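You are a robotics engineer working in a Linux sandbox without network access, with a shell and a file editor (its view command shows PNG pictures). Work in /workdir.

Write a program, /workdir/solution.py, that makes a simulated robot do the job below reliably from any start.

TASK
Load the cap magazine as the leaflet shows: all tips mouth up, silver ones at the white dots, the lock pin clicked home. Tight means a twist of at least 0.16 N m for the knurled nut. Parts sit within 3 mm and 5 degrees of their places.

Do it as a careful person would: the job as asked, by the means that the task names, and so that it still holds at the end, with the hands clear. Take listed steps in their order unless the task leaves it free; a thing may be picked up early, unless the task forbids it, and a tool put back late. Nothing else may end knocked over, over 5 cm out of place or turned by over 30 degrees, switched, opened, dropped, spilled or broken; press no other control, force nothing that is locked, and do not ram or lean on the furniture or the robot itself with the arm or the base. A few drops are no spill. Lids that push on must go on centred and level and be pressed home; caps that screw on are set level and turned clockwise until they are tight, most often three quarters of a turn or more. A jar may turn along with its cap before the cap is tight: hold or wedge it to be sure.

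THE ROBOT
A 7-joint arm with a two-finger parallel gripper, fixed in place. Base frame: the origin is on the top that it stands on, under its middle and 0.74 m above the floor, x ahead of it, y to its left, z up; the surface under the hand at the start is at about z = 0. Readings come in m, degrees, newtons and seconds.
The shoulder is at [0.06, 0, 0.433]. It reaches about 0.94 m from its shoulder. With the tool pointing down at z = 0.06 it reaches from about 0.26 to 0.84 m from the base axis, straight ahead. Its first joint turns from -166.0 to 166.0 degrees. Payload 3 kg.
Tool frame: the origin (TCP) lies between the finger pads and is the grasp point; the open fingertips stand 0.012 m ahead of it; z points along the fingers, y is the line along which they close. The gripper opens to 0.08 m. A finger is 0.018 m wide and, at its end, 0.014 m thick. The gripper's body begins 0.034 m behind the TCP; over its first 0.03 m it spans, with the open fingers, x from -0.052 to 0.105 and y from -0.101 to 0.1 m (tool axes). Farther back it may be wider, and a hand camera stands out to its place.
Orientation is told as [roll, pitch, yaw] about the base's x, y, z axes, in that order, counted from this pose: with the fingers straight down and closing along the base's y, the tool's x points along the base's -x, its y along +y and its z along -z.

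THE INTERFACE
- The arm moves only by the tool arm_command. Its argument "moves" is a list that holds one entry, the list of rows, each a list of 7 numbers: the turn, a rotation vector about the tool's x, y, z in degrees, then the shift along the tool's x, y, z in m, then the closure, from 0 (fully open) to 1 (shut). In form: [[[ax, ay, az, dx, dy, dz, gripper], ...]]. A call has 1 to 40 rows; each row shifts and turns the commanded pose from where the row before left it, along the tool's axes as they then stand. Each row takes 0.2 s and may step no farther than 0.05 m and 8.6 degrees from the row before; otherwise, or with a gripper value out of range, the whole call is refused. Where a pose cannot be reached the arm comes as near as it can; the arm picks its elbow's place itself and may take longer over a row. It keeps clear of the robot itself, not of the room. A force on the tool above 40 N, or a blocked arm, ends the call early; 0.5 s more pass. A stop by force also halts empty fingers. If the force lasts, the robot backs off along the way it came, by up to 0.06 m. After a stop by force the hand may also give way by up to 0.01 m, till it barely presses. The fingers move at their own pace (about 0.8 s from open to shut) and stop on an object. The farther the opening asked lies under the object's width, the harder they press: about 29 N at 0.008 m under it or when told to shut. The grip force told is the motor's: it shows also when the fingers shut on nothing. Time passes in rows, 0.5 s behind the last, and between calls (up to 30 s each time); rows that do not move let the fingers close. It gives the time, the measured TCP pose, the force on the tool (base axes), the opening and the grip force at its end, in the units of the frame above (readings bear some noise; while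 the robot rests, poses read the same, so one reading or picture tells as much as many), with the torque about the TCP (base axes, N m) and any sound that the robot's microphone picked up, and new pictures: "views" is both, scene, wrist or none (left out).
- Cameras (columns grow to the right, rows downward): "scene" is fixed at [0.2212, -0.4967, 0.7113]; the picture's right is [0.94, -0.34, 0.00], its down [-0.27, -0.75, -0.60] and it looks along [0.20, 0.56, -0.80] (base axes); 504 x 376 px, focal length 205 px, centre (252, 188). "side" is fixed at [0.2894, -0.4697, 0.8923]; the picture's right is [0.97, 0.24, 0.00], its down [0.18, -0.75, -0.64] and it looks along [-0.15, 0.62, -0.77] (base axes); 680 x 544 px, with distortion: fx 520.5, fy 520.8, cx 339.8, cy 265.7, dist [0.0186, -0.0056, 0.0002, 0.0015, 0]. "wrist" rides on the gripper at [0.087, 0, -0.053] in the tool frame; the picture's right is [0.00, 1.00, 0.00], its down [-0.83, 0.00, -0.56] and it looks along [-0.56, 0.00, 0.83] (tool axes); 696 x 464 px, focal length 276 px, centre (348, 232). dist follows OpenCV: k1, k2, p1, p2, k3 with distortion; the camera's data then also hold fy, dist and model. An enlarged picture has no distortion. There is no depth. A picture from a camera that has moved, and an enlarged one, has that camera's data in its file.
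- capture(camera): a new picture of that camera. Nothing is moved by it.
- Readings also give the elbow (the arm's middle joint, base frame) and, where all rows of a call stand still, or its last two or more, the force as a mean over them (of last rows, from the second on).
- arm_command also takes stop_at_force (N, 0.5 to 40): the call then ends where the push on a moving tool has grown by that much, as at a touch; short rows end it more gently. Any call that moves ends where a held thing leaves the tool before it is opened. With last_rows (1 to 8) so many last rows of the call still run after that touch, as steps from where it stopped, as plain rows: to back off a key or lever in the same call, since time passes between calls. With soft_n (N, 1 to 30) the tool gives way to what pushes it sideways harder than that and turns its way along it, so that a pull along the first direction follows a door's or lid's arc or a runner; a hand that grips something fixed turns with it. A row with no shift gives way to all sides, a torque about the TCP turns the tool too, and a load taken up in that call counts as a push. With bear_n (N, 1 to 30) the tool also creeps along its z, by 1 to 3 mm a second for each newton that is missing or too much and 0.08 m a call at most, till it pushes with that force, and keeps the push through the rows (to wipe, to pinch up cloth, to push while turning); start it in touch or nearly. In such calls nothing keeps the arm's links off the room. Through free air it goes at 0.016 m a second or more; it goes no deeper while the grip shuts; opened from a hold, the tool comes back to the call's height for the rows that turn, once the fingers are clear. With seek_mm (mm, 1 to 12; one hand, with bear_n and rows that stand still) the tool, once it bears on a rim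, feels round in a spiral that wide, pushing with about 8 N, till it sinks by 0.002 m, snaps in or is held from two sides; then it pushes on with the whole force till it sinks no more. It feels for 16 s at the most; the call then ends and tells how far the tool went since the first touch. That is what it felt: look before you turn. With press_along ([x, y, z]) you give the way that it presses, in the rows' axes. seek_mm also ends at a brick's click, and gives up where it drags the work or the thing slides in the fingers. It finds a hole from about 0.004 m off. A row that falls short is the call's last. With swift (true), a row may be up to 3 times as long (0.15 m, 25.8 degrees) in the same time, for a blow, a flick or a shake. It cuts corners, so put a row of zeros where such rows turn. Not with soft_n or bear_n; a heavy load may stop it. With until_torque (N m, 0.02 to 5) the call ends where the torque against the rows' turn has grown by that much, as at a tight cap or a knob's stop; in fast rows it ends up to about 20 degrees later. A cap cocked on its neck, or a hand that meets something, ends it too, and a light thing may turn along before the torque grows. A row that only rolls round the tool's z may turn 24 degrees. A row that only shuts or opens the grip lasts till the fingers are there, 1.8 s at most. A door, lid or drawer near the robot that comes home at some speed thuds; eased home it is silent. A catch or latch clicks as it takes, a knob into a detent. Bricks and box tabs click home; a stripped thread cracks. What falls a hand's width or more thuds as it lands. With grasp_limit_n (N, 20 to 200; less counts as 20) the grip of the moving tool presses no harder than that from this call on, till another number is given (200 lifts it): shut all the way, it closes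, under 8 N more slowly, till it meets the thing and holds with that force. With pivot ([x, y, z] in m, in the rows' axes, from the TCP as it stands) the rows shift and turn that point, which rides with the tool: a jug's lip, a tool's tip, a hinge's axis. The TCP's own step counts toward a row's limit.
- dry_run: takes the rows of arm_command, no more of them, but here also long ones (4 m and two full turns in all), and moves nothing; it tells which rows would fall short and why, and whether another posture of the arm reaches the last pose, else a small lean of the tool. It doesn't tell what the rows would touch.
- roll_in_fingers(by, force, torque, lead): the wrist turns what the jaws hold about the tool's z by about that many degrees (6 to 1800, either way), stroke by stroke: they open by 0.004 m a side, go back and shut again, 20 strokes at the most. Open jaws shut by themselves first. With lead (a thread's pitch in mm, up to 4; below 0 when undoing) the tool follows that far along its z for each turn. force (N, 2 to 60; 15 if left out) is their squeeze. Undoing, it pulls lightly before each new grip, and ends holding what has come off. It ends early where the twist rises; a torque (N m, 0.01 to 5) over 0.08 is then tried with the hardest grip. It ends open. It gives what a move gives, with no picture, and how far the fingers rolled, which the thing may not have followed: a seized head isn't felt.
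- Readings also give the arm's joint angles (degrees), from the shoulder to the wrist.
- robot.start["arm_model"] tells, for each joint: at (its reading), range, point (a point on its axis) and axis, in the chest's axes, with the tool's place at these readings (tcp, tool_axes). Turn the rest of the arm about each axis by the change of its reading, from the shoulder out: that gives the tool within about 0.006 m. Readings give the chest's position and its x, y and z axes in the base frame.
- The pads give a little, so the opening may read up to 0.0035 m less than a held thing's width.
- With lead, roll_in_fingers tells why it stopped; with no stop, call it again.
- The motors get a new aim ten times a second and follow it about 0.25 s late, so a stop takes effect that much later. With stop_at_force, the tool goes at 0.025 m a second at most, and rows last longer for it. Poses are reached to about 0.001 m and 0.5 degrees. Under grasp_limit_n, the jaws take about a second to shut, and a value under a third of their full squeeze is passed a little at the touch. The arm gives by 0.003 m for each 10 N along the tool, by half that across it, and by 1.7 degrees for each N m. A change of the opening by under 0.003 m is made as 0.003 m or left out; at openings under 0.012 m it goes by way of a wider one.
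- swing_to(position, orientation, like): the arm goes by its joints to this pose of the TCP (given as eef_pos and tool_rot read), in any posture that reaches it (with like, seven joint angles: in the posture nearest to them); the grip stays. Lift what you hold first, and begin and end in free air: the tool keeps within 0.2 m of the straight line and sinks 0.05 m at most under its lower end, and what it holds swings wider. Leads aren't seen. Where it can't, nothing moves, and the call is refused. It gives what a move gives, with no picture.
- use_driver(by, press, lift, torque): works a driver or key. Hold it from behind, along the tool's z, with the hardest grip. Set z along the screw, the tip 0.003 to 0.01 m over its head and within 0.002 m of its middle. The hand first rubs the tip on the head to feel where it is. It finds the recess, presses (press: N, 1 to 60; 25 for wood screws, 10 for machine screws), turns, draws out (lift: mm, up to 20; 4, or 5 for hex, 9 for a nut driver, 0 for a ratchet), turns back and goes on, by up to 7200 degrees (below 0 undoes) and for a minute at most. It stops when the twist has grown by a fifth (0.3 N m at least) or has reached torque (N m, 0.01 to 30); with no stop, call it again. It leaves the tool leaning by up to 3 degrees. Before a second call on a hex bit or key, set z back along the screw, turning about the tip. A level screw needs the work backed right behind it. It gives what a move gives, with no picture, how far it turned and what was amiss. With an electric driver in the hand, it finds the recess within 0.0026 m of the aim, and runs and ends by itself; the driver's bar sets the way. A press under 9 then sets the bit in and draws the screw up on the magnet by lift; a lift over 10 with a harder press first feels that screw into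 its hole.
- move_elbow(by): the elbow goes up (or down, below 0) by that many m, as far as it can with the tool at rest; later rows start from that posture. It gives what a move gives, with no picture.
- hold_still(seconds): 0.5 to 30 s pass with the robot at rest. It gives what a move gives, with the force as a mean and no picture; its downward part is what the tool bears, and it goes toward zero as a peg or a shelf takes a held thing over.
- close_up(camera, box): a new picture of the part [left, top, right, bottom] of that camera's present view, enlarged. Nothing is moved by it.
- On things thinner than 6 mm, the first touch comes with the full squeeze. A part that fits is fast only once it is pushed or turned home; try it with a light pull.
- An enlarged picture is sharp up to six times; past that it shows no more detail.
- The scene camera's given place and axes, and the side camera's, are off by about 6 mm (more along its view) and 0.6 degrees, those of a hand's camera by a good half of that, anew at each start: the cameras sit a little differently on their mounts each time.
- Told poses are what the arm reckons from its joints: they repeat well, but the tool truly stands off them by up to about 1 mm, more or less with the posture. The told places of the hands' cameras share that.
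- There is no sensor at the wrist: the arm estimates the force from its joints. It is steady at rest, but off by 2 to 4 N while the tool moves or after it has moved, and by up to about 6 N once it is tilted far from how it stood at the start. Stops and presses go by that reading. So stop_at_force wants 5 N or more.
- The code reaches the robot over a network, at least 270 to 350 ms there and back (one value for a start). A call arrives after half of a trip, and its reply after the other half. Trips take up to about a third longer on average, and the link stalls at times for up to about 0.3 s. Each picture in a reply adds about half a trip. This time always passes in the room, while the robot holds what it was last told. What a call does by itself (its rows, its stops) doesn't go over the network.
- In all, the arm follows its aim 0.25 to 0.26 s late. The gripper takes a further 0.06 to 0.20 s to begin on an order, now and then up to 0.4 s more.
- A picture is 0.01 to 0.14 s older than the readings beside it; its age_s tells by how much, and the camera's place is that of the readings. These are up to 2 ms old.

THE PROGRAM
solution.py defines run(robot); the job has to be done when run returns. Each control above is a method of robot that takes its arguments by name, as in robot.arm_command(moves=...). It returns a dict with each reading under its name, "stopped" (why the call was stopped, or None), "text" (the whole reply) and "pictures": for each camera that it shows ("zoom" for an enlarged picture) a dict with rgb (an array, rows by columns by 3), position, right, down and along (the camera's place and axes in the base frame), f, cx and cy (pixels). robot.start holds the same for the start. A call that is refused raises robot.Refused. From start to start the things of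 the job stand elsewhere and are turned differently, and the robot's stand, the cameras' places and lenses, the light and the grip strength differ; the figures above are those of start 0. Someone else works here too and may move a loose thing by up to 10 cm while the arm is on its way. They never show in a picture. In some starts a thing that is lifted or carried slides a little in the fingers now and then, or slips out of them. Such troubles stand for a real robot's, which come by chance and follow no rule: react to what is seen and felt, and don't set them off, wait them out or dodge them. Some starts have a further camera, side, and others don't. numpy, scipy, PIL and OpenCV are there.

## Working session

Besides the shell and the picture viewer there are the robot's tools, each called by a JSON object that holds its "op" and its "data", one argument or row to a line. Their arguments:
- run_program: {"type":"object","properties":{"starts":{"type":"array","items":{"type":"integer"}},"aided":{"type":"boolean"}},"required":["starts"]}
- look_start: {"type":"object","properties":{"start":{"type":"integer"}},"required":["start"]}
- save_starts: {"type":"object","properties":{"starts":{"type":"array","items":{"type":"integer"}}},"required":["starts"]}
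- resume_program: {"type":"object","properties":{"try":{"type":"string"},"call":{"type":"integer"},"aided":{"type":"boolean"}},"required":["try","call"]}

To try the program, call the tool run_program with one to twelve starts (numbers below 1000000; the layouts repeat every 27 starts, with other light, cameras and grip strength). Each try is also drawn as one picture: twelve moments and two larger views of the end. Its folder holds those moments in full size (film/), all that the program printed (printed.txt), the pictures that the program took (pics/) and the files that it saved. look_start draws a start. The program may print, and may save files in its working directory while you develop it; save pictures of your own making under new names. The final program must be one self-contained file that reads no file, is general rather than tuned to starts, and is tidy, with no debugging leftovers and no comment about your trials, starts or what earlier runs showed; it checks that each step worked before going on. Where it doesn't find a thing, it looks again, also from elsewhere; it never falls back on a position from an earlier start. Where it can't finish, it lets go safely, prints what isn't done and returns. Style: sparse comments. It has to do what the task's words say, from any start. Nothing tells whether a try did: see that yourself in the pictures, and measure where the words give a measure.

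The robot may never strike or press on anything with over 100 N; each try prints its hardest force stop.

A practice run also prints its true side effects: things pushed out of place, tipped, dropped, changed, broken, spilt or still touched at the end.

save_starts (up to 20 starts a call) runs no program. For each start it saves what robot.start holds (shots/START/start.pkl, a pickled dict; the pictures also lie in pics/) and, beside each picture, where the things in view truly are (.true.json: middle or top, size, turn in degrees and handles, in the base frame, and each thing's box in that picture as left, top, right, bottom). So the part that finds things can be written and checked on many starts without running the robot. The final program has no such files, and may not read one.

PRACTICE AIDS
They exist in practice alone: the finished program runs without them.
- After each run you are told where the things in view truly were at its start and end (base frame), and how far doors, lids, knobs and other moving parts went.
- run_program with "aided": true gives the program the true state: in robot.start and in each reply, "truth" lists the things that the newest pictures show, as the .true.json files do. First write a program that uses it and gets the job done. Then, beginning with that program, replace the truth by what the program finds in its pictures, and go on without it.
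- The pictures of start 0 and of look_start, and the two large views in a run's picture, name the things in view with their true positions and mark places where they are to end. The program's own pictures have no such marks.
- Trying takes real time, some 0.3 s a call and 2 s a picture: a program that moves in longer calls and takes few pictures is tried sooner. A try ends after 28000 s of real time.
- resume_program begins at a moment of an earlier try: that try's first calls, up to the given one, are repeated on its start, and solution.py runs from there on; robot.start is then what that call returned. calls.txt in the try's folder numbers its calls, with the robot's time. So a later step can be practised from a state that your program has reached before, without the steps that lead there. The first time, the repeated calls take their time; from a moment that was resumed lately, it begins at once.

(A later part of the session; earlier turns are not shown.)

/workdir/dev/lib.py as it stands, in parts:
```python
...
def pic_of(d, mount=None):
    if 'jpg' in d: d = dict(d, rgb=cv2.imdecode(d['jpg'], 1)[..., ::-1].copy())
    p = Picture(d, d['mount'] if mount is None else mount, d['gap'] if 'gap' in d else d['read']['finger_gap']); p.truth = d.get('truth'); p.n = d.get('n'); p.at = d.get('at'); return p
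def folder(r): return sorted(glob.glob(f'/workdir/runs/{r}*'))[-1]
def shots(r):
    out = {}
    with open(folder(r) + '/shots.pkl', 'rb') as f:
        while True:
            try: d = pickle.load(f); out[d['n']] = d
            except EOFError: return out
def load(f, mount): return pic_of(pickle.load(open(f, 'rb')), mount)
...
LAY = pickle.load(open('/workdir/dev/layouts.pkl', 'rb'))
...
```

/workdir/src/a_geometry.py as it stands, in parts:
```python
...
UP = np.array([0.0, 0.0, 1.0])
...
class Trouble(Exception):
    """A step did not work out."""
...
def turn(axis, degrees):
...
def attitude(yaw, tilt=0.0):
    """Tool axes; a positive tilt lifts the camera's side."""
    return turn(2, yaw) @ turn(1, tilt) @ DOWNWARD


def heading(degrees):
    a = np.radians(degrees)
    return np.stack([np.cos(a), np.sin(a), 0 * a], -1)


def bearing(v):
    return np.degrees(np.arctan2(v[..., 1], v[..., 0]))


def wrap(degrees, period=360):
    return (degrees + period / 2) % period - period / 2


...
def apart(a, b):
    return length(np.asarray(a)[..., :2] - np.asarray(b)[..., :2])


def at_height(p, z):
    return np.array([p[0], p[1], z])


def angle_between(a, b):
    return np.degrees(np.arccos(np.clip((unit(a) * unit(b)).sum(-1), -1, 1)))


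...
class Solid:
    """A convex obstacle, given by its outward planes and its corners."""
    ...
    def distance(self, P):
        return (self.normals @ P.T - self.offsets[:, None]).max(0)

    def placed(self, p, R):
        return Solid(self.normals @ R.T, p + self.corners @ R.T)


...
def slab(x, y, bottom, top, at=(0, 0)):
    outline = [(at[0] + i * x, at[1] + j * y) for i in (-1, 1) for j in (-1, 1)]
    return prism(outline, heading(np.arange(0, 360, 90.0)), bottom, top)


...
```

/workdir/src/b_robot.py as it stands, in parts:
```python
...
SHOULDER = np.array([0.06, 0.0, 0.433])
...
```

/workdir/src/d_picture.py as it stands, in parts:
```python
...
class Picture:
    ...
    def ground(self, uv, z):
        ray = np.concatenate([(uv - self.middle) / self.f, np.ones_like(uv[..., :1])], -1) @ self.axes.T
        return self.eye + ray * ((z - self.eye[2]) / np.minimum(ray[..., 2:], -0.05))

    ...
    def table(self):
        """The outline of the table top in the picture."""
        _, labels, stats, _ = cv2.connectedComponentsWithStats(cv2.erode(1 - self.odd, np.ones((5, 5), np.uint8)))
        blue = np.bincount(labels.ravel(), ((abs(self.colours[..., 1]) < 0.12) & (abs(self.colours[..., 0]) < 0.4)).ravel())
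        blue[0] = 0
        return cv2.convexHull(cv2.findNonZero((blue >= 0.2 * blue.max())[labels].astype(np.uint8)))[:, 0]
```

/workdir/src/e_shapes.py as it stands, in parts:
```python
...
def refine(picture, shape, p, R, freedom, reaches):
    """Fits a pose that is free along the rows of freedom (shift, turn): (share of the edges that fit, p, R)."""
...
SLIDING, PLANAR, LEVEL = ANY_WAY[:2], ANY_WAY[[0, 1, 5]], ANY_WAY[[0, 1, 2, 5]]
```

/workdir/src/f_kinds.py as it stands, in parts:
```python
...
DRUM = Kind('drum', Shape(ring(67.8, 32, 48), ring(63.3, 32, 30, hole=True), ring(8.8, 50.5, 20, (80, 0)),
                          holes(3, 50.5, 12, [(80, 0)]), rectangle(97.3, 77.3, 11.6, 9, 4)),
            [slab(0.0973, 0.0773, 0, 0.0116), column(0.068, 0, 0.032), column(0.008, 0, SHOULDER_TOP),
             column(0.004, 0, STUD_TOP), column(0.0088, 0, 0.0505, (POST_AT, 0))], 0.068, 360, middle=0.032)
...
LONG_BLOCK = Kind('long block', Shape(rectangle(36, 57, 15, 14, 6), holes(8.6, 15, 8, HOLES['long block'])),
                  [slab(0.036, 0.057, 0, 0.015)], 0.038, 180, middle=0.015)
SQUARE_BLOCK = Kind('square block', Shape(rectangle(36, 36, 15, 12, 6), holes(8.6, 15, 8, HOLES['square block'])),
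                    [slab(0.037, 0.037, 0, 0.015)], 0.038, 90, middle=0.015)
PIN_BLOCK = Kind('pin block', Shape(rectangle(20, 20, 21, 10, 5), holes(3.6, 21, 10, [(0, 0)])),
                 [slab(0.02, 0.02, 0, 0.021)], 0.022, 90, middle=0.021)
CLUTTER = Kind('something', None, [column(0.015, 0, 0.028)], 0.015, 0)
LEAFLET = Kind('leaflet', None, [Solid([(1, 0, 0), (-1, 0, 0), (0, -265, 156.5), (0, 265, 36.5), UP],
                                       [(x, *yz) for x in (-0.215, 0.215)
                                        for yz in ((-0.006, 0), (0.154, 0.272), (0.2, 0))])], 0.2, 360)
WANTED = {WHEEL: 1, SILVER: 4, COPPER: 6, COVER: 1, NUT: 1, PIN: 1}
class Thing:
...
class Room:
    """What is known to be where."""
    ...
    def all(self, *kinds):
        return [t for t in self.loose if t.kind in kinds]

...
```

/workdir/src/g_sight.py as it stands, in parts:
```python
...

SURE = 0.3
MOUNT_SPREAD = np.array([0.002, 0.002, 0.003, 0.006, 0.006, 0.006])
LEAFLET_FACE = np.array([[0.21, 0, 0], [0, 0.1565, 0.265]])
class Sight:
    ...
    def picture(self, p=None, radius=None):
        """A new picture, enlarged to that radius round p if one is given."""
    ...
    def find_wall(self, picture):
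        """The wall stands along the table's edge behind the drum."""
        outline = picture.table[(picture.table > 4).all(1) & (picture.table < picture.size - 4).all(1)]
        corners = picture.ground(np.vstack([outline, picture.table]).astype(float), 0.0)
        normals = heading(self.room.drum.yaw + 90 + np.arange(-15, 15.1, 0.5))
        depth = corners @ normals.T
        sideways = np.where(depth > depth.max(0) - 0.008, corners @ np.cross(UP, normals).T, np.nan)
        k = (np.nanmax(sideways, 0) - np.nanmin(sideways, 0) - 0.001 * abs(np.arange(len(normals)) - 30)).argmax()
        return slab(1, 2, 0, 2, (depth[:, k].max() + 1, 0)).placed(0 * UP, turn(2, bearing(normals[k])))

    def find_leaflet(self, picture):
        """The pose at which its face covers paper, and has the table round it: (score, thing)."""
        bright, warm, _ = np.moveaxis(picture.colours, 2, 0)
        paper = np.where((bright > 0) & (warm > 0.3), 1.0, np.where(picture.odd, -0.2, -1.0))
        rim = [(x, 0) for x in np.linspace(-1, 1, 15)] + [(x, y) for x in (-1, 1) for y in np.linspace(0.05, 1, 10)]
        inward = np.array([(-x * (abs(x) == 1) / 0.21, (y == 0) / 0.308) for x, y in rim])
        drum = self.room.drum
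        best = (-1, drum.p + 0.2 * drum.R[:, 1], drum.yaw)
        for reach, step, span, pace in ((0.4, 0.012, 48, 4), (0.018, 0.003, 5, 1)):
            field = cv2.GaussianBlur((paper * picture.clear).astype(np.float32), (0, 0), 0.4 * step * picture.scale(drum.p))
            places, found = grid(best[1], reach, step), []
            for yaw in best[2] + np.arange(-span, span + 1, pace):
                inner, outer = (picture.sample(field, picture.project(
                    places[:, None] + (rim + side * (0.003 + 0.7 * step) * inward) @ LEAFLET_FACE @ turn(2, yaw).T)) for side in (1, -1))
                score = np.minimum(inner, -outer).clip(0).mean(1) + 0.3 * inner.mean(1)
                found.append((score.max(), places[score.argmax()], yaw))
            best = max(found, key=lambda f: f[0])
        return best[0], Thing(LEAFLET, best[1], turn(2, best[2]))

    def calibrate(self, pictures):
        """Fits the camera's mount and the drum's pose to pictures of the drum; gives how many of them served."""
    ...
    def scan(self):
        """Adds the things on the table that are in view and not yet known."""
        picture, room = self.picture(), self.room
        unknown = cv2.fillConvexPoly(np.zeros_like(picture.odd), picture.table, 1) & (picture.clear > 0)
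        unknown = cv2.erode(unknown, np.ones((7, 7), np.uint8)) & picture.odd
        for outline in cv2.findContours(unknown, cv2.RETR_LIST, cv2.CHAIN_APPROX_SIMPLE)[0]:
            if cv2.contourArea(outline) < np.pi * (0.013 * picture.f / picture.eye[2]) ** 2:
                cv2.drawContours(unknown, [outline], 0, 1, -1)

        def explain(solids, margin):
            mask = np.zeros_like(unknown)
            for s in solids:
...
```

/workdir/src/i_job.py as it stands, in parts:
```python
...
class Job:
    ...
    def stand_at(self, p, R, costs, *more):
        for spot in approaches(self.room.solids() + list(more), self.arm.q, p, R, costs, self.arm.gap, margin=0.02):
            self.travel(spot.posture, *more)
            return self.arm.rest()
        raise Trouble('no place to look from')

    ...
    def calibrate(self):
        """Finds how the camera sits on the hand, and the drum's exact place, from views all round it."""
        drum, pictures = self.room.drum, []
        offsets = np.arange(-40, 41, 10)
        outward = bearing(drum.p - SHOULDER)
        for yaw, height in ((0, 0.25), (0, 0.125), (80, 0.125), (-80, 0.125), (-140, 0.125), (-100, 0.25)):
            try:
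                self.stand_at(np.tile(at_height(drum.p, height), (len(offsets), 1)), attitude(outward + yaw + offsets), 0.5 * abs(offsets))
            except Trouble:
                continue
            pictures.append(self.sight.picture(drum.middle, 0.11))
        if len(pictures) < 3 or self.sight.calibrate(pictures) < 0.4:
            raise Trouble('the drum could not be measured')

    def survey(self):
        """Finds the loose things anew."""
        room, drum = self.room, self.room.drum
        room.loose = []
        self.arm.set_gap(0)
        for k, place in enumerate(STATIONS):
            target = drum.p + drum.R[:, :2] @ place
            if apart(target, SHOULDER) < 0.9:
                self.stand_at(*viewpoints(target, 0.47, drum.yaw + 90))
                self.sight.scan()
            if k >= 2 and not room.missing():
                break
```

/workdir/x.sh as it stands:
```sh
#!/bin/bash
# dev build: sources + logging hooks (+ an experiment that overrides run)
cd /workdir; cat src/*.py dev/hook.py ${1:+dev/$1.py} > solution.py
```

View /workdir/tmp/a.png

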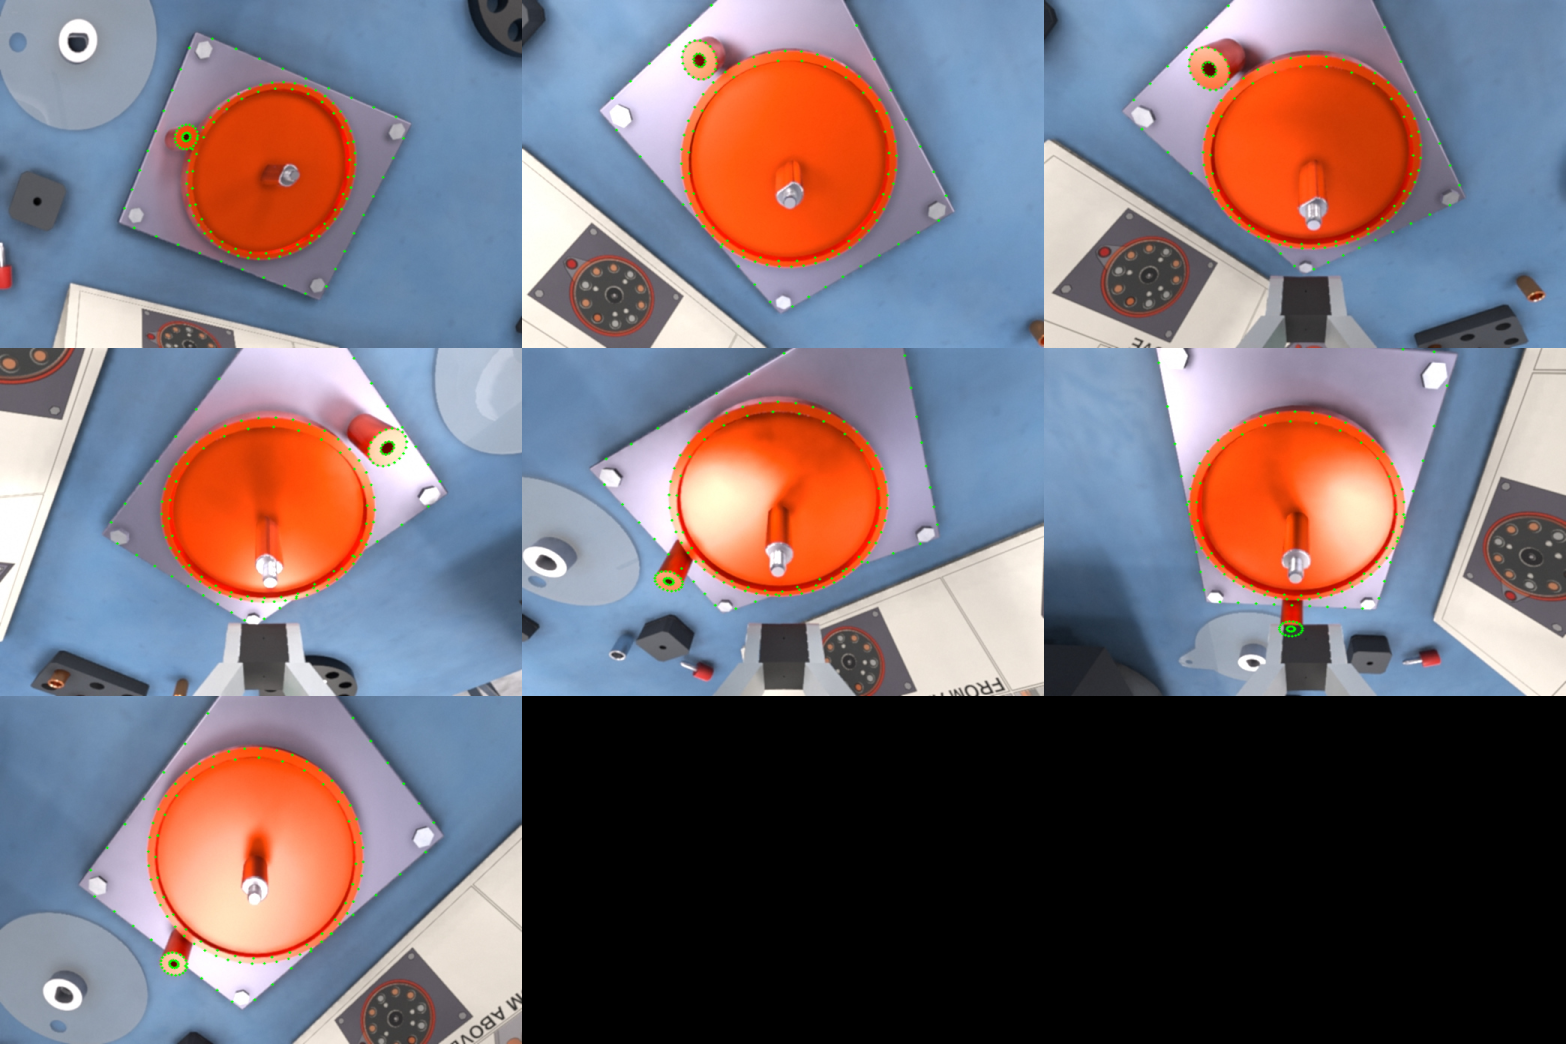

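```bash
cd /workdir && python3 - <<'E'
s=open('src/d_picture.py').read()
s=s.replace('''        return cv2.convexHull(cv2.findNonZero((blue >= 0.2 * blue.max())[labels].astype(np.uint8)))[:, 0]
''','''        mask = (blue >= 0.2 * blue.max())[labels].astype(np.uint8)
        return np.vstack(cv2.findContours(mask, cv2.RETR_EXTERNAL, cv2.CHAIN_APPROX_NONE)[0])[:, 0]
''')
open('src/d_picture.py','w').write(s)
s=open('src/g_sight.py').read()
a=s.index('        outline = picture.table['); b=s.index('    def find_leaflet(')
s=s[:a]+'''        normals = heading(self.room.drum.yaw + 90 + np.arange(-15, 15.1, 0.5))
        depth = picture.ground(picture.table.astype(float), 0.0) @ normals.T
        edge = np.percentile(depth, 99.5, 0)
        inside = ((picture.table > 4) & (picture.table < picture.size - 4)).all(1)
        k = ((abs(depth[inside] - edge) < 0.005).sum(0) - 2 * abs(np.arange(len(normals)) - 30)).argmax()
        return slab(1, 2, 0, 2, (edge[k] + 1, 0)).placed(0 * UP, turn(2, bearing(normals[k])))

'''+s[b:]
s=s.replace("np.zeros_like(picture.odd), picture.table, 1)","np.zeros_like(picture.odd), cv2.convexHull(picture.table), 1)")
s=s.replace("SURE = 0.3\n","SURE = 0.48\n")
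open('src/g_sight.py','w').write(s)
s=open('src/i_job.py').read()
a=s.index('        drum, pictures = self.room.drum, []'); b=s.index('    def survey(')
s=s[:a]+'''        drum = self.room.drum
        pictures = [self.sight.picture(drum.middle, 0.11)]
        offsets = np.arange(-40, 41, 10)
        outward = bearing(drum.p - SHOULDER)
        for yaw, height, tilt in ((0, 0.2, 25), (0, 0.125, 0), (80, 0.125, 0), (-80, 0.125, 0), (-140, 0.125, 0), (-80, 0.2, 25)):
            try:
                self.stand_at(np.tile(at_height(drum.p, height), (len(offsets), 1)), attitude(outward + yaw + offsets, tilt), abs(offsets) / 2)
            except Trouble:
                continue
            pictures.append(self.sight.picture(drum.middle, 0.11))
        if self.sight.calibrate(pictures) < 4:
            raise Trouble('the drum could not be measured')

'''+s[b:]
open('src/i_job.py','w').write(s)
E
cat > dev/chk.py <<'E'
# compares the surveyed rooms with the layouts: python3 dev/chk.py RUNPREFIX
exec(open('/workdir/dev/lib.py').read())
NAMES={'wheel':'pocket wheel','cover':'drum cover','nut':'knurled nut','pin':'lock pin','long block':'copper tip block','square block':'coated tip block'}
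KIND={k.name:k for k in (DRUM,LEAFLET,CLUTTER,LONG_BLOCK,SQUARE_BLOCK,PIN_BLOCK,*WANTED)}
def room_of(d):
    r=pickle.load(open(d+'/room.pkl','rb')); room=Room(); w=Solid.__new__(Solid); w.__dict__=r['wall']; room.furniture.append(w)
    for n,p,R in r['things']:
        t=Thing(KIND[n],p,R); (room.fixed if n in('drum','leaflet') else room.loose).append(t)
    room.drum=room.fixed[0]; return room,r
if __name__=='__main__' and len(sys.argv)>1:
  for d in sorted(sum([glob.glob(f'/workdir/runs/{a}*') for a in sys.argv[1:]],[])):
    k=int(d.split('start')[1])
    try: room,r=room_of(d)
    except FileNotFoundError: print(k,'no room'); continue
    out=[];errs=[];left=list(room.loose+room.fixed[1:])
    for T in LAY[k%27]:
        c=[t for t in left if NAMES.get(t.kind.name,t.kind.name)==T['name']]
        cen=lambda t: t.p+t.R@{'cover':[.0138,0,0],'pin':[0,0,0],'leaflet':[0,.0965,0]}.get(t.kind.name,[0,0,.0114])
        t=min(c,key=lambda t:apart(cen(t),T['centre']),default=None)
        if t is None or apart(cen(t),T['centre'])>.015: out.append(f"MISS {T['name']}{T['centre']}"); continue
        left.remove(t); e=apart(cen(t),T['centre'])*1000
        if t.kind is not LEAFLET: errs.append(e)
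        y=wrap(t.yaw-T['yaw'],t.kind.period) if t.kind.period else 0
        if e>(2.5 if t.kind is not LEAFLET else 5) or abs(y)>1.5 or abs(angle_between(t.R[:,2],UP)-T['tilt'])>20: out.append(f"{t.kind.name} e{e:.1f} y{y:.1f} tilt{angle_between(t.R[:,2],UP):.0f}")
    w=room.furniture[-1]
    print(k,'mount',(r['mount']*[1000,1000,1000,57.3,57.3,57.3]).round(1).tolist(),'drum',room.drum.p[:2].round(3),round(room.drum.yaw,1),'wall',round(wrap(bearing(w.normals[0])-room.drum.yaw-90),1),round(w.distance(room.drum.p[None]+UP)[0],3),f'err {np.mean(errs):.1f}/{max(errs):.1f}',out,'extra',[(t.kind.name,t.p[:2].round(3).tolist()) for t in left if 'block' not in t.kind.name],'blocks',len(room.all(LONG_BLOCK,SQUARE_BLOCK,PIN_BLOCK)))
E
./x.sh s1
```

```text
(no output)
```

{"op": "run_program", "data": {
  "starts": [5,15,23,25],
  "aided": true
}}

```text
start 5: the program ran to its end; ended at 109 s after 85 calls; force stops 0; side effects: none; picture: runs/025_start5/film.png
truly, at the start (base frame, m): pocket wheel middle [0.29, 0.481, 0.013], turned -147.0 degrees; copper tip middle [0.14, 0.566, 0.012], turned 143.0 degrees; copper tip middle [0.074, 0.606, 0.012], turned -144.0 degrees; copper tip middle [0.26, 0.6, 0.016], turned -90.0 degrees; copper tip middle [0.424, 0.534, 0.012], turned 68.0 degrees; copper tip middle [0.428, 0.603, 0.012], turned 46.0 degrees; copper tip middle [0.491, 0.576, 0.012], turned -66.0 degrees; silver tip middle [0.174, -0.01, 0.012], turned 104.0 degrees; silver tip middle [0.322, -0.016, 0.012], turned -92.0 degrees; silver tip middle [0.364, -0.041, 0.012], turned 74.0 degrees; silver tip middle [0.421, -0.003, 0.012], turned 74.0 degrees; drum cover middle [0.237, 0.105, 0.009], turned -160.0 degrees; knurled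 nut middle [0.383, 0.314, 0.008], turned -29.0 degrees; lock pin middle [0.361, 0.069, 0.008], turned 82.0 degrees; copper tip block middle [0.26, 0.62, 0.008], turned -90.0 degrees
truly, at the end (base frame, m): pocket wheel middle [0.29, 0.481, 0.013], turned -147.0 degrees; copper tip middle [0.14, 0.566, 0.012], turned 143.0 degrees; copper tip middle [0.074, 0.606, 0.012], turned -144.0 degrees; copper tip middle [0.26, 0.6, 0.016], turned -90.0 degrees; copper tip middle [0.424, 0.534, 0.012], turned 68.0 degrees; copper tip middle [0.428, 0.603, 0.012], turned 46.0 degrees; copper tip middle [0.491, 0.576, 0.012], turned -66.0 degrees; silver tip middle [0.174, -0.01, 0.012], turned 104.0 degrees; silver tip middle [0.322, -0.016, 0.012], turned -92.0 degrees; silver tip middle [0.364, -0.041, 0.012], turned 74.0 degrees; silver tip middle [0.421, -0.003, 0.012], turned 74.0 degrees; drum cover middle [0.237, 0.105, 0.009], turned -160.0 degrees; knurled nut middle [0.383, 0.314, 0.008], turned -29.0 degrees; lock pin middle [0.361, 0.069, 0.008], turned 82.0 degrees; coated tip block middle [0.26, -0.02, 0.008], turned -90.0 degrees
missing ['copper tip'] 17 real 58

start 15: the program ran to its end; ended at 111 s after 85 calls; force stops 0; side effects: none; picture: runs/025_start15/film.png
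truly, at the start (base frame, m): pocket wheel middle [0.095, 0.411, 0.013], turned 143.0 degrees; copper tip middle [0.28, 0.632, 0.012], turned -103.0 degrees; copper tip middle [0.26, 0.569, 0.012], turned -18.0 degrees; copper tip middle [0.346, 0.642, 0.016], turned -80.0 degrees; copper tip middle [0.339, 0.681, 0.016], turned -80.0 degrees; copper tip middle [0.382, 0.552, 0.012], turned -176.0 degrees; copper tip middle [0.381, 0.745, 0.008], turned -169.0 degrees; silver tip middle [0.373, 0.01, 0.012], turned 69.0 degrees; silver tip middle [0.187, -0.024, 0.016], turned -102.0 degrees; silver tip middle [0.393, -0.076, 0.012], turned 44.0 degrees; silver tip middle [0.428, 0.068, 0.012], turned -101.0 degrees; drum cover middle [0.237, 0.105, 0.009], turned -160.0 degrees; knurled nut middle [0.453, 0.14, 0.008], turned -49.0 degrees; lock pin middle [0.38, 0.062, 0.008], turned 144.0 degrees; copper tip block middle [0.342, 0.662, 0.008], turned -80.0 degrees; leaflet middle [0.556, 0.409, 0.133], turned -100.0 degrees
truly, at the end (base frame, m): pocket wheel middle [0.095, 0.411, 0.013], turned 143.0 degrees; copper tip middle [0.28, 0.632, 0.012], turned -103.0 degrees; copper tip middle [0.26, 0.569, 0.012], turned -18.0 degrees; copper tip middle [0.346, 0.642, 0.016], turned -80.0 degrees; copper tip middle [0.339, 0.681, 0.016], turned -80.0 degrees; copper tip middle [0.382, 0.552, 0.012], turned -176.0 degrees; copper tip middle [0.381, 0.745, 0.008], turned -169.0 degrees; silver tip middle [0.373, 0.01, 0.012], turned 69.0 degrees; silver tip middle [0.187, -0.024, 0.016], turned -102.0 degrees; silver tip middle [0.393, -0.076, 0.012], turned 44.0 degrees; silver tip middle [0.428, 0.068, 0.012], turned -101.0 degrees; drum cover middle [0.237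, 0.105, 0.009], turned -160.0 degrees; knurled nut middle [0.453, 0.14, 0.008], turned -49.0 degrees; lock pin middle [0.38, 0.062, 0.008], turned 144.0 degrees; coated tip block middle [0.202, -0.048, 0.008], turned -102.0 degrees
missing ['copper tip'] 17 real 57

start 23: the program ran to its end; ended at 93 s after 74 calls; force stops 0; side effects: none; picture: runs/025_start23/film.png
truly, at the start (base frame, m): pocket wheel middle [0.408, 0.085, 0.013], turned 37.0 degrees; copper tip middle [0.21, 0.102, 0.012], turned -151.0 degrees; copper tip middle [0.151, 0.247, 0.012], turned 165.0 degrees; copper tip middle [0.295, 0.034, 0.012], turned 119.0 degrees; copper tip middle [0.14, 0.366, 0.016], turned 16.0 degrees; copper tip middle [0.168, 0.415, 0.016], turned 16.0 degrees; copper tip middle [0.129, 0.404, 0.016], turned 16.0 degrees; silver tip middle [0.844, 0.236, 0.012], turned -82.0 degrees; silver tip middle [0.805, 0.347, 0.016], turned -6.0 degrees; silver tip middle [0.771, 0.27, 0.012], turned 15.0 degrees; silver tip middle [0.81, 0.386, 0.016], turned -6.0 degrees; drum cover middle [0.614, 0.104, 0.009], turned -54.0 degrees; knurled nut middle [0.529, 0.436, 0.008], turned -53.0 degrees; lock pin middle [0.455, 0.427, 0.008], turned -43.0 degrees; leaflet middle [0.449, 0.591, 0.133], turned 2.0 degrees; pin block middle [0.67, 0.36, 0.011], turned 0.0 degrees
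truly, at the end (base frame, m): pocket wheel middle [0.408, 0.085, 0.013], turned 37.0 degrees; copper tip middle [0.21, 0.102, 0.012], turned -151.0 degrees; copper tip middle [0.151, 0.247, 0.012], turned 165.0 degrees; copper tip middle [0.295, 0.034, 0.012], turned 119.0 degrees; copper tip middle [0.14, 0.366, 0.016], turned 16.0 degrees; copper tip middle [0.168, 0.415, 0.016], turned 16.0 degrees; copper tip middle [0.129, 0.404, 0.016], turned 16.0 degrees; silver tip middle [0.844, 0.236, 0.012], turned -82.0 degrees; silver tip middle [0.805, 0.347, 0.016], turned -6.0 degrees; silver tip middle [0.771, 0.27, 0.012], turned 15.0 degrees; silver tip middle [0.81, 0.386, 0.016], turned -6.0 degrees; drum cover middle [0.614, 0.104, 0.009], turned -54.0 degrees; knurled nut middle [0.529, 0.436, 0.008], turned -53.0 degrees; lock pin middle [0.455, 0.427, 0.008], turned -43.0 degrees; copper tip block middle [0.159, 0.371, 0.008], turned 16.0 degrees
missing [] 17 real 48

start 25: the program ran to its end; ended at 66 s after 52 calls; force stops 0; side effects: none; picture: runs/025_start25/film.png
truly, at the start (base frame, m): pocket wheel middle [0.551, -0.003, 0.013], turned -133.0 degrees; copper tip middle [0.505, 0.18, 0.016], turned -132.0 degrees; copper tip middle [0.351, 0.273, 0.012], turned -119.0 degrees; copper tip middle [0.535, 0.153, 0.016], turned -132.0 degrees; copper tip middle [0.561, 0.183, 0.016], turned -132.0 degrees; copper tip middle [0.565, 0.127, 0.016], turned -132.0 degrees; copper tip middle [0.69, 0.188, 0.012], turned 136.0 degrees; silver tip middle [0.033, -0.352, 0.012], turned -138.0 degrees; silver tip middle [0.006, -0.207, 0.016], turned -118.0 degrees; silver tip middle [0.084, -0.316, 0.012], turned 167.0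 degrees; silver tip middle [0.096, -0.26, 0.012], turned 113.0 degrees; drum cover middle [0.171, -0.164, 0.009], turned 155.0 degrees; knurled nut middle [0.466, 0.094, 0.008], turned -78.0 degrees; lock pin middle [0.401, -0.247, 0.008], turned -97.0 degrees; leaflet middle [0.55, -0.3, 0.133], turned -133.0 degrees; pin block middle [0.276, -0.233, 0.011], turned -135.0 degrees
truly, at the end (base frame, m): pocket wheel middle [0.551, -0.003, 0.013], turned -133.0 degrees; copper tip middle [0.505, 0.18, 0.016], turned -132.0 degrees; copper tip middle [0.351, 0.273, 0.012], turned -119.0 degrees; copper tip middle [0.535, 0.153, 0.016], turned -132.0 degrees; copper tip middle [0.561, 0.183, 0.016], turned -132.0 degrees; copper tip middle [0.565, 0.127, 0.016], turned -132.0 degrees; copper tip middle [0.69, 0.188, 0.012], turned 136.0 degrees; silver tip middle [0.033, -0.352, 0.012], turned -138.0 degrees; silver tip middle [0.006, -0.207, 0.016], turned -118.0 degrees; silver tip middle [0.084, -0.316, 0.012], turned 167.0 degrees; silver tip middle [0.096, -0.26, 0.012], turned 113.0 degrees; drum cover middle [0.171, -0.164, 0.009], turned 155.0 degrees; knurled nut middle [0.466, 0.094, 0.008], turned -78.0 degrees; lock pin middle [0.401, -0.247, 0.008], turned -97.0 degrees; coated tip block middle [0.014, -0.234, 0.008], turned -118.0 degrees; pin block middle [0.276, -0.233, 0.011], turned -135.0 degrees
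missing [] 17 real 38
```

```bash
cd /workdir; python3 dev/chk.py 025
```

```text
15 mount [2.5, -1.3, 0.6, 0.4, -0.2, -0.1] drum [0.275 0.3  ] -89.9 wall -0.4 0.455 err 0.6/1.0 ['MISS copper tip[0.382, 0.552, 0.012]', 'silver tip e0.7 y0.0 tilt90'] extra [('silver tip', [0.383, 0.553])] blocks 3
23 mount [-0.8, 8.1, -1.2, 0.4, -0.1, 0.1] drum [0.5   0.275] -0.2 wall 0.1 0.442 err 1.8/3.7 ['copper tip e3.0 y0.0 tilt0', 'nut e3.7 y0.0 tilt0', 'pin e2.8 y0.0 tilt90'] extra [] blocks 3
25 mount [-0.6, 2.4, -3.1, -0.1, 0.3, -0.3] drum [ 0.337 -0.052] -134.6 wall -0.3 0.439 err 3.3/7.0 ['wheel e4.4 y-0.1 tilt0', 'copper tip e2.6 y0.0 tilt0', 'copper tip e2.5 y0.0 tilt0', 'silver tip e2.8 y0.0 tilt0', 'silver tip e7.0 y0.0 tilt0', 'silver tip e5.2 y0.0 tilt0', 'cover e4.0 y0.7 tilt0', 'nut e3.6 y0.0 tilt0', 'pin e4.3 y0.0 tilt90', 'leaflet e5.4 y0.1 tilt0', 'pin block e3.4 y0.4 tilt0', 'long block e2.7 y1.0 tilt0'] extra [] blocks 3
5 mount [2.3, 3.1, 1.7, 0.2, -0.3, -0.1] drum [0.275 0.299] -89.9 wall -0.3 0.447 err 1.2/2.6 ['MISS copper tip[0.424, 0.534, 0.012]', 'MISS copper tip[0.428, 0.603, 0.012]', 'copper tip e2.6 y0.0 tilt0'] extra [('silver tip', [0.423, 0.533]), ('silver tip', [0.427, 0.602]), ('leaflet', [0.46, 0.259])] blocks 3
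```

```bash
cd /workdir && grep -h "differs\|TROUBLE\|  \[" runs/025_*/log.txt | head; grep -h "drum up" runs/025_start23/log.txt runs/025_start25/log.txt | cut -c1-70; cat > tmp/t1.py <<'E'
exec(open('dev/chk.py').read().split("if __name__")[0])
for r in ('025_start23','025_start25'):
    S=shots(r); room,rr=room_of(folder(r)); d=room.drum
    for n in S:
        if S[n]['radius']==0.11:
            p=pic_of(S[n],rr['mount']); sh,P,R=refine(p,DRUM.shape,d.p,d.R,LEVEL,(.004,.002,.001,.0007)); print(n,round(sh,2),P*1000,round(bearing(R[:,0]),2),p.tool_p,round(bearing(p.tool_R[:,1])-90))
E
python3 tmp/t1.py; grep -h "tip.*q0.[5-9]" runs/025_start5/log.txt runs/025_start15/log.txt | cut -c1-130
```

```text
  picture pose differs [2.5, 0.2, 1.6]
  picture pose differs [2.5, 0.2, 1.5]
  picture pose differs [2.0, -0.1, 1.8]
  picture pose differs [2.0, -0.1, 1.8]
  picture pose differs [2.3, 0.1, 1.7]
  picture pose differs [2.3, 0.2, 1.7]
  picture pose differs [2.3, -0.2, 1.9]
  picture pose differs [2.9, 0.5, 1.9]
  picture pose differs [2.9, -0.2, 2.1]
  picture pose differs [2.6, 0.1, 2.0]
  fit[5] drum up q0.83 [496.3, 275.0, 0.0] yaw-0.1 tint [ 0.44  0.81 -
  fit[9] drum up q0.70 [498.2, 272.3, 0.0] yaw-0.5 tint [-0.3   2.27 -
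  fit[12] drum up q0.60 [494.1, 273.6, 0.0] yaw-0.6 tint [ 0.    1.4  
  fit[15] drum up q0.45 [491.7, 270.3, 0.0] yaw0.4 tint [-0.01  1.2  -
  fit[18] drum up q0.41 [498.8, 268.2, 0.0] yaw-0.7 tint [-0.04  1.61 
  fit[22] drum up q0.33 [496.8, 278.7, 0.0] yaw-0.2 tint [-0.15  1.84 
  fit[29] drum up q0.44 [499.8, 281.3, 0.0] yaw0.8 tint [-0.29  2.31 -
  fit[35] drum up q0.64 [495.9, 279.9, 0.0] yaw0.3 tint [-0.16  1.94 -
  fit[5] drum up q0.67 [334.5, -49.8, 0.0] yaw-134.9 tint [ 0.37  0.98
  fit[9] drum up q0.69 [336.1, -50.3, 0.0] yaw-135.0 tint [-0.59  2.92
  fit[12] drum up q0.68 [334.3, -50.6, 0.0] yaw-134.9 tint [-0.24  2.1
  fit[16] drum up q0.52 [335.1, -49.9, 0.0] yaw-134.2 tint [-0.37  2.4
  fit[19] drum up q0.50 [338.8, -53.3, 0.0] yaw-136.0 tint [-0.69  2.9
  fit[23] drum up q0.44 [338.2, -50.6, 0.0] yaw-137.2 tint [-0.03  1.3
  fit[26] drum up q0.40 [339.2, -50.7, 0.0] yaw-135.8 tint [-0.15  1.7
  fit[29] drum up q0.68 [336.3, -47.3, 0.0] yaw-134.6 tint [ 0.    1.4
9 0.99 [500.0827 274.8175  -1.1454] -0.34 [0.497  0.4129 0.4971] 90
12 0.98 [500.8159 275.1449  -1.4292] -0.29 [0.4936 0.2734 0.1999] 32
15 0.94 [501.1486 275.652   -1.0671] -0.32 [0.494  0.2739 0.1231] 32
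18 0.92 [500.2562 275.9949  -1.2639] -0.02 [0.4974 0.2726 0.1226] -248
22 0.88 [500.8292 274.9989  -0.8503] -0.43 [0.4951 0.2773 0.1232] -48
29 0.89 [499.8534 274.6879  -1.2408] -0.48 [0.4974 0.2779 0.1231] -108
35 0.97 [500.2966 275.085   -1.5657] -0.45 [0.494  0.2772 0.1995] -48
9 0.99 [337.2236 -51.5399  -2.9719] -134.67 [ 0.4341 -0.1486  0.4976] -45
12 0.85 [336.4965 -52.5014  -3.9004] -134.33 [ 0.3343 -0.0492  0.1999] -10
16 0.83 [337.9964 -53.5289  -2.7773] -134.36 [ 0.3346 -0.0499  0.1247] -10
19 0.85 [336.8164 -50.1146  -3.1373] -134.44 [ 0.3341 -0.0492  0.125 ] 70
23 0.56 [336.4066 -52.5079  -0.4671] -134.58 [ 0.3345 -0.0495  0.1252] -90
26 0.46 [335.6309 -52.4016  -0.6892] -134.6 [ 0.3336 -0.0494  0.1249] -150
29 0.82 [336.2541 -53.9265  -3.7733] -134.98 [ 0.3341 -0.0497  0.2   ] -90
  fit[33] tip up q0.61 [297.2, 600.1, 4.0] yaw0.0 tint [-1.05  0.41 -0.04] | copper tip d37.2 yaw-90.0 tilt0 z0.004
  fit[33] tip up q0.94 [259.5, 599.1, 4.0] yaw0.0 tint [-0.26  1.54 -0.07] | copper tip d1.0 yaw-90.0 tilt0 z0.004
  fit[33] tip up q0.57 [219.3, 600.2, 4.0] yaw0.0 tint [-1.06  0.4  -0.05] | copper tip d40.7 yaw-90.0 tilt0 z0.004
  fit[33] tip up q0.62 [297.3, 639.0, 4.0] yaw0.0 tint [-1.1   0.41 -0.04] | copper tip block d41.9 yaw-90.0 tilt0 z0.0
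  fit[33] tip up q0.57 [258.1, 639.0, 4.0] yaw0.0 tint [-1.07  0.41 -0.04] | copper tip block d19.1 yaw-90.0 tilt0 z0.0
  fit[33] tip up q0.62 [219.2, 638.8, 4.0] yaw0.0 tint [-1.09  0.4  -0.04] | copper tip block d44.9 yaw-90.0 tilt0 z0.0
  fit[35] silver tip up q0.88 [139.8, 565.1, 0.0] yaw0.0 tint [-0.36  1.55 -0.07] | copper tip d0.9 yaw143.0 tilt0 z0.0
  fit[36] silver tip up q0.84 [73.8, 604.7, 0.0] yaw0.0 tint [-0.38  1.59 -0.1 ] | copper tip d1.3 yaw-144.0 tilt0 z0.0
  fit[37] silver tip up q0.81 [423.0, 533.5, 0.0] yaw0.0 tint [-0.62  0.71 -0.06] | copper tip d1.1 yaw68.0 tilt0 z0.0
  fit[37] silver tip lying q0.76 [411.2, 539.1, 8.0] yaw-24.8 tint [-0.59  0.59 -0.03] | copper tip d1.1 yaw68.0 tilt0 z0.0
  fit[38] silver tip up q0.79 [427.1, 602.4, 0.0] yaw0.0 tint [-0.57  0.71 -0.07] | copper tip d1.1 yaw46.0 tilt0 z0.0
  fit[38] silver tip lying q0.62 [412.7, 602.4, 8.0] yaw-2.0 tint [-0.48  0.53 -0.04] | copper tip d2.5 yaw46.0 tilt0 z0.0
  fit[45] silver tip lying q0.72 [360.6, 72.7, 8.0] yaw-97.4 tint [-0.41  1.47 -0.54] | lock pin d9.5 yaw82.0 tilt90 z0.0
  fit[46] silver tip up q0.85 [489.2, 574.2, 0.0] yaw0.0 tint [-0.55  0.91 -0.04] | copper tip d2.6 yaw-66.0 tilt0 z0.0
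  fit[46] silver tip lying q0.82 [483.2, 567.6, 8.0] yaw46.0 tint [-0.55  0.91 -0.04] | copper tip d1.6 yaw-66.0 tilt0 z0.0
  fit[47] silver tip up q0.85 [420.7, -3.9, 0.0] yaw0.0 tint [-0.35 -0.07 -0.02] | silver tip d0.9 yaw74.0 tilt0 z0.0
  fit[47] silver tip lying q0.74 [415.2, 3.7, 8.0] yaw-55.1 tint [-0.35 -0.04 -0.02] | silver tip d4.3 yaw74.0 tilt0 z0.0
  fit[48] silver tip up q0.77 [321.4, -16.9, 0.0] yaw0.0 tint [-0.34 -0.08 -0.02] | silver tip d1.1 yaw-92.0 tilt0 z0.0
  fit[48] silver tip lying q0.68 [317.4, -7.7, 8.0] yaw-69.2 tint [-0.37 -0.03 -0.02] | silver tip d3.8 yaw-92.0 tilt0 z0.0
  fit[49] silver tip up q0.73 [173.9, -11.3, 0.0] yaw0.0 tint [-0.29 -0.01 -0.03] | silver tip d1.3 yaw104.0 tilt0 z0.0
  fit[49] silver tip lying q0.63 [175.5, -0.4, 8.0] yaw-98.4 tint [-0.32  0.   -0.02] | silver tip d3.3 yaw104.0 tilt0 z0.0
  fit[50] silver tip up q0.82 [363.6, -41.7, 0.0] yaw0.0 tint [-0.36 -0.11 -0.02] | silver tip d0.9 yaw74.0 tilt0 z0.0
  fit[50] silver tip lying q0.77 [359.5, -33.6, 8.0] yaw-65.1 tint [-0.37 -0.1  -0.02] | silver tip d4.5 yaw74.0 tilt0 z0.0
  fit[54] tip up q0.53 [238.3, -39.2, 4.0] yaw0.0 tint [-0.69  0.38 -0.04] | coated tip block d29.0 yaw-90.0 tilt0 z0.0
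  fit[54] tip up q0.55 [238.1, -1.1, 4.0] yaw0.0 tint [-0.73  0.39 -0.04] | coated tip block d28.9 yaw-90.0 tilt0 z0.0
  fit[69] tip up q0.71 [303.0, 599.2, 4.0] yaw0.0 tint [-1.05  0.43 -0.05] | copper tip d43.0 yaw-90.0 tilt0 z0.004
  fit[69] tip up q0.83 [259.7, 599.1, 4.0] yaw0.0 tint [-0.53  1.72 -0.1 ] | copper tip d1.0 yaw-90.0 tilt0 z0.004
  fit[69] tip up q0.69 [303.0, 638.2, 4.0] yaw0.0 tint [-1.07  0.43 -0.05] | copper tip block d46.7 yaw-90.0 tilt0 z0.0
  fit[73] tip up q0.53 [243.7, -39.9, 4.0] yaw0.0 tint [-0.86  0.41 -0.04] | silver tip d75.9 yaw104.0 tilt0 z0.0
  fit[73] tip up q0.59 [282.6, -39.6, 4.0] yaw0.0 tint [-0.83  0.41 -0.04] | silver tip d45.9 yaw-92.0 tilt0 z0.0
  fit[73] tip up q0.58 [282.7, -0.9, 4.0] yaw0.0 tint [-0.86  0.41 -0.04] | silver tip d42.1 yaw-92.0 tilt0 z0.0
  fit[80] tip up q0.66 [297.7, 603.4, 4.0] yaw0.0 tint [-1.17  0.38 -0.04] | copper tip d37.8 yaw-90.0 tilt0 z0.004
  fit[80] tip up q0.90 [259.8, 599.1, 4.0] yaw0.0 tint [-0.4   1.51 -0.06] | copper tip d0.9 yaw-90.0 tilt0 z0.004
  fit[80] tip up q0.66 [219.8, 603.3, 4.0] yaw0.0 tint [-1.26  0.36 -0.04] | copper tip d40.3 yaw-90.0 tilt0 z0.004
  fit[80] tip up q0.62 [297.7, 642.2, 4.0] yaw0.0 tint [-1.17  0.38 -0.04] | copper tip block d43.7 yaw-90.0 tilt0 z0.0
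  fit[80] tip up q0.59 [258.8, 642.1, 4.0] yaw0.0 tint [-1.2   0.38 -0.04] | copper tip block d22.1 yaw-90.0 tilt0 z0.0
  fit[80] tip up q0.61 [219.8, 642.1, 4.0] yaw0.0 tint [-1.22  0.37 -0.04] | copper tip block d45.9 yaw-90.0 tilt0 z0.0
  fit[34] tip up q0.64 [296.8, 673.6, 4.0] yaw0.0 tint [-0.94  0.37 -0.03] | copper tip d42.8 yaw-80.0 tilt0 z0.004
  fit[34] tip up q0.89 [338.8, 681.7, 4.0] yaw0.0 tint [-0.23  1.3  -0.02] | copper tip d0.7 yaw-80.0 tilt0 z0.004
  fit[34] tip up q0.56 [373.8, 687.4, 4.0] yaw0.0 tint [-0.9   0.38 -0.02] | copper tip d35.4 yaw-80.0 tilt0 z0.004
  fit[34] tip up q0.61 [303.6, 635.3, 4.0] yaw0.0 tint [-0.91  0.37 -0.03] | copper tip d23.9 yaw-103.0 tilt0 z0.0
  fit[34] tip up q0.88 [345.8, 642.3, 4.0] yaw0.0 tint [-0.16  1.22 -0.02] | copper tip d0.4 yaw-80.0 tilt0 z0.004
  fit[34] tip up q0.63 [380.7, 649.0, 4.0] yaw0.0 tint [-0.93  0.38 -0.03] | copper tip d35.4 yaw-80.0 tilt0 z0.004
  fit[35] silver tip lying q0.95 [382.4, 733.9, 8.0] yaw101.6 tint [-0.17  1.18 -0.02] | copper tip d2.0 yaw-169.0 tilt90 z-0.002
  fit[36] silver tip up q0.86 [382.5, 552.6, 0.0] yaw0.0 tint [-0.53  0.65 -0.05] | copper tip d0.8 yaw-176.0 tilt0 z0.0
  fit[36] silver tip lying q0.73 [370.6, 559.5, 8.0] yaw-28.5 tint [-0.48  0.5  -0.03] | copper tip d1.3 yaw-176.0 tilt0 z0.0
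  fit[37] silver tip up q0.79 [259.9, 569.7, 0.0] yaw0.0 tint [-0.17  1.15 -0.02] | copper tip d0.7 yaw-18.0 tilt0 z0.0
  fit[37] silver tip lying q0.65 [249.6, 579.4, 8.0] yaw-44.8 tint [-0.31  0.65 -0.02] | copper tip d1.7 yaw-18.0 tilt0 z0.0
  fit[38] silver tip up q0.86 [279.8, 632.3, 0.0] yaw0.0 tint [-0.16  1.2  -0.04] | copper tip d0.4 yaw-103.0 tilt0 z0.0
  fit[38] silver tip lying q0.55 [265.8, 632.8, 8.0] yaw-0.5 tint [-0.33  0.74 -0.03] | copper tip d1.4 yaw-103.0 tilt0 z0.0
  fit[46] silver tip lying q0.73 [376.8, 65.9, 8.0] yaw-37.6 tint [-0.44  1.6  -0.59] | lock pin d8.1 yaw144.0 tilt90 z0.0
  fit[47] silver tip up q0.83 [373.1, 11.0, 0.0] yaw0.0 tint [-0.32 -0.05 -0.02] | silver tip d1.0 yaw69.0 tilt0 z0.0
  fit[47] silver tip lying q0.84 [368.0, 19.7, 8.0] yaw-59.9 tint [-0.33 -0.03 -0.02] | silver tip d2.2 yaw69.0 tilt0 z0.0
  fit[48] silver tip up q0.83 [427.8, 69.0, 0.0] yaw0.0 tint [-0.32  0.03 -0.01] | silver tip d1.0 yaw-101.0 tilt0 z0.0
  fit[48] silver tip lying q0.73 [420.7, 76.7, 8.0] yaw-47.7 tint [-0.34  0.01 -0.01] | silver tip d1.7 yaw-101.0 tilt0 z0.0
  fit[54] tip up q0.54 [179.4, -61.3, 4.0] yaw0.0 tint [-0.88  0.4  -0.03] | coated tip block d26.3 yaw-102.0 tilt0 z0.0
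  fit[54] tip up q0.90 [187.4, -24.0, 4.0] yaw0.0 tint [ 0.09  0.43 -0.03] | silver tip d0.4 yaw-102.0 tilt0 z0.004
  fit[54] tip up q0.55 [217.4, -69.7, 4.0] yaw0.0 tint [-0.73  0.41 -0.03] | coated tip block d26.6 yaw-102.0 tilt0 z0.0
  fit[54] tip up q0.58 [225.8, -30.9, 4.0] yaw0.0 tint [-0.73  0.41 -0.03] | coated tip block d29.4 yaw-102.0 tilt0 z0.0
  fit[55] silver tip up q0.84 [393.1, -76.1, 0.0] yaw0.0 tint [-0.04  0.36 -0.02] | silver tip d0.1 yaw44.0 tilt0 z0.0
  fit[55] silver tip lying q0.62 [381.7, -71.7, 8.0] yaw-21.8 tint [-0.32  0.28 -0.02] | silver tip d0.9 yaw44.0 tilt0 z0.0
  fit[59] tip up q0.89 [187.2, -24.1, 4.0] yaw0.0 tint [ 0.09  0.44 -0.02] | silver tip d0.2 yaw-102.0 tilt0 z0.004
  fit[59] tip up q0.58 [225.5, -30.9, 4.0] yaw0.0 tint [-0.85  0.42 -0.03] | coated tip block d29.0 yaw-102.0 tilt0 z0.0
  fit[69] tip up q0.66 [302.3, 672.8, 4.0] yaw0.0 tint [-1.    0.4  -0.04] | copper tip d37.6 yaw-80.0 tilt0 z0.004
  fit[69] tip up q0.87 [338.7, 681.4, 4.0] yaw0.0 tint [-0.31  1.55 -0.07] | copper tip d0.5 yaw-80.0 tilt0 z0.004
  fit[69] tip up q0.79 [379.2, 686.2, 4.0] yaw0.0 tint [-0.94  0.41 -0.04] | copper tip d40.5 yaw-80.0 tilt0 z0.004
  fit[69] tip up q0.61 [309.5, 634.2, 4.0] yaw0.0 tint [-0.98  0.4  -0.04] | copper tip d29.6 yaw-103.0 tilt0 z0.0
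  fit[69] tip up q0.73 [346.9, 640.7, 4.0] yaw0.0 tint [-0.22  1.43 -0.06] | copper tip d1.5 yaw-80.0 tilt0 z0.004
  fit[69] tip up q0.71 [385.8, 648.2, 4.0] yaw0.0 tint [-0.97  0.41 -0.04] | copper tip d40.3 yaw-80.0 tilt0 z0.004
  fit[73] tip up q0.51 [188.6, -25.0, 4.0] yaw0.0 tint [-0.08  0.43 -0.04] | silver tip d1.9 yaw-102.0 tilt0 z0.004
  fit[80] tip up q0.60 [297.2, 677.0, 4.0] yaw0.0 tint [-0.97  0.36 -0.03] | copper tip d41.9 yaw-80.0 tilt0 z0.004
  fit[80] tip up q0.88 [338.9, 681.7, 4.0] yaw0.0 tint [-0.16  1.23 -0.02] | copper tip d0.8 yaw-80.0 tilt0 z0.004
  fit[80] tip up q0.59 [374.2, 690.5, 4.0] yaw0.0 tint [-0.96  0.38 -0.03] | copper tip d36.5 yaw-80.0 tilt0 z0.004
  fit[80] tip up q0.61 [304.2, 638.5, 4.0] yaw0.0 tint [-1.01  0.36 -0.03] | copper tip d25.0 yaw-103.0 tilt0 z0.0
  fit[80] tip up q0.85 [345.8, 642.4, 4.0] yaw0.0 tint [-0.24  1.29 -0.02] | copper tip d0.4 yaw-80.0 tilt0 z0.004
  fit[85] tip up q0.86 [187.2, -24.6, 4.0] yaw0.0 tint [-0.12  0.41 -0.04] | silver tip d0.7 yaw-102.0 tilt0 z0.004
```

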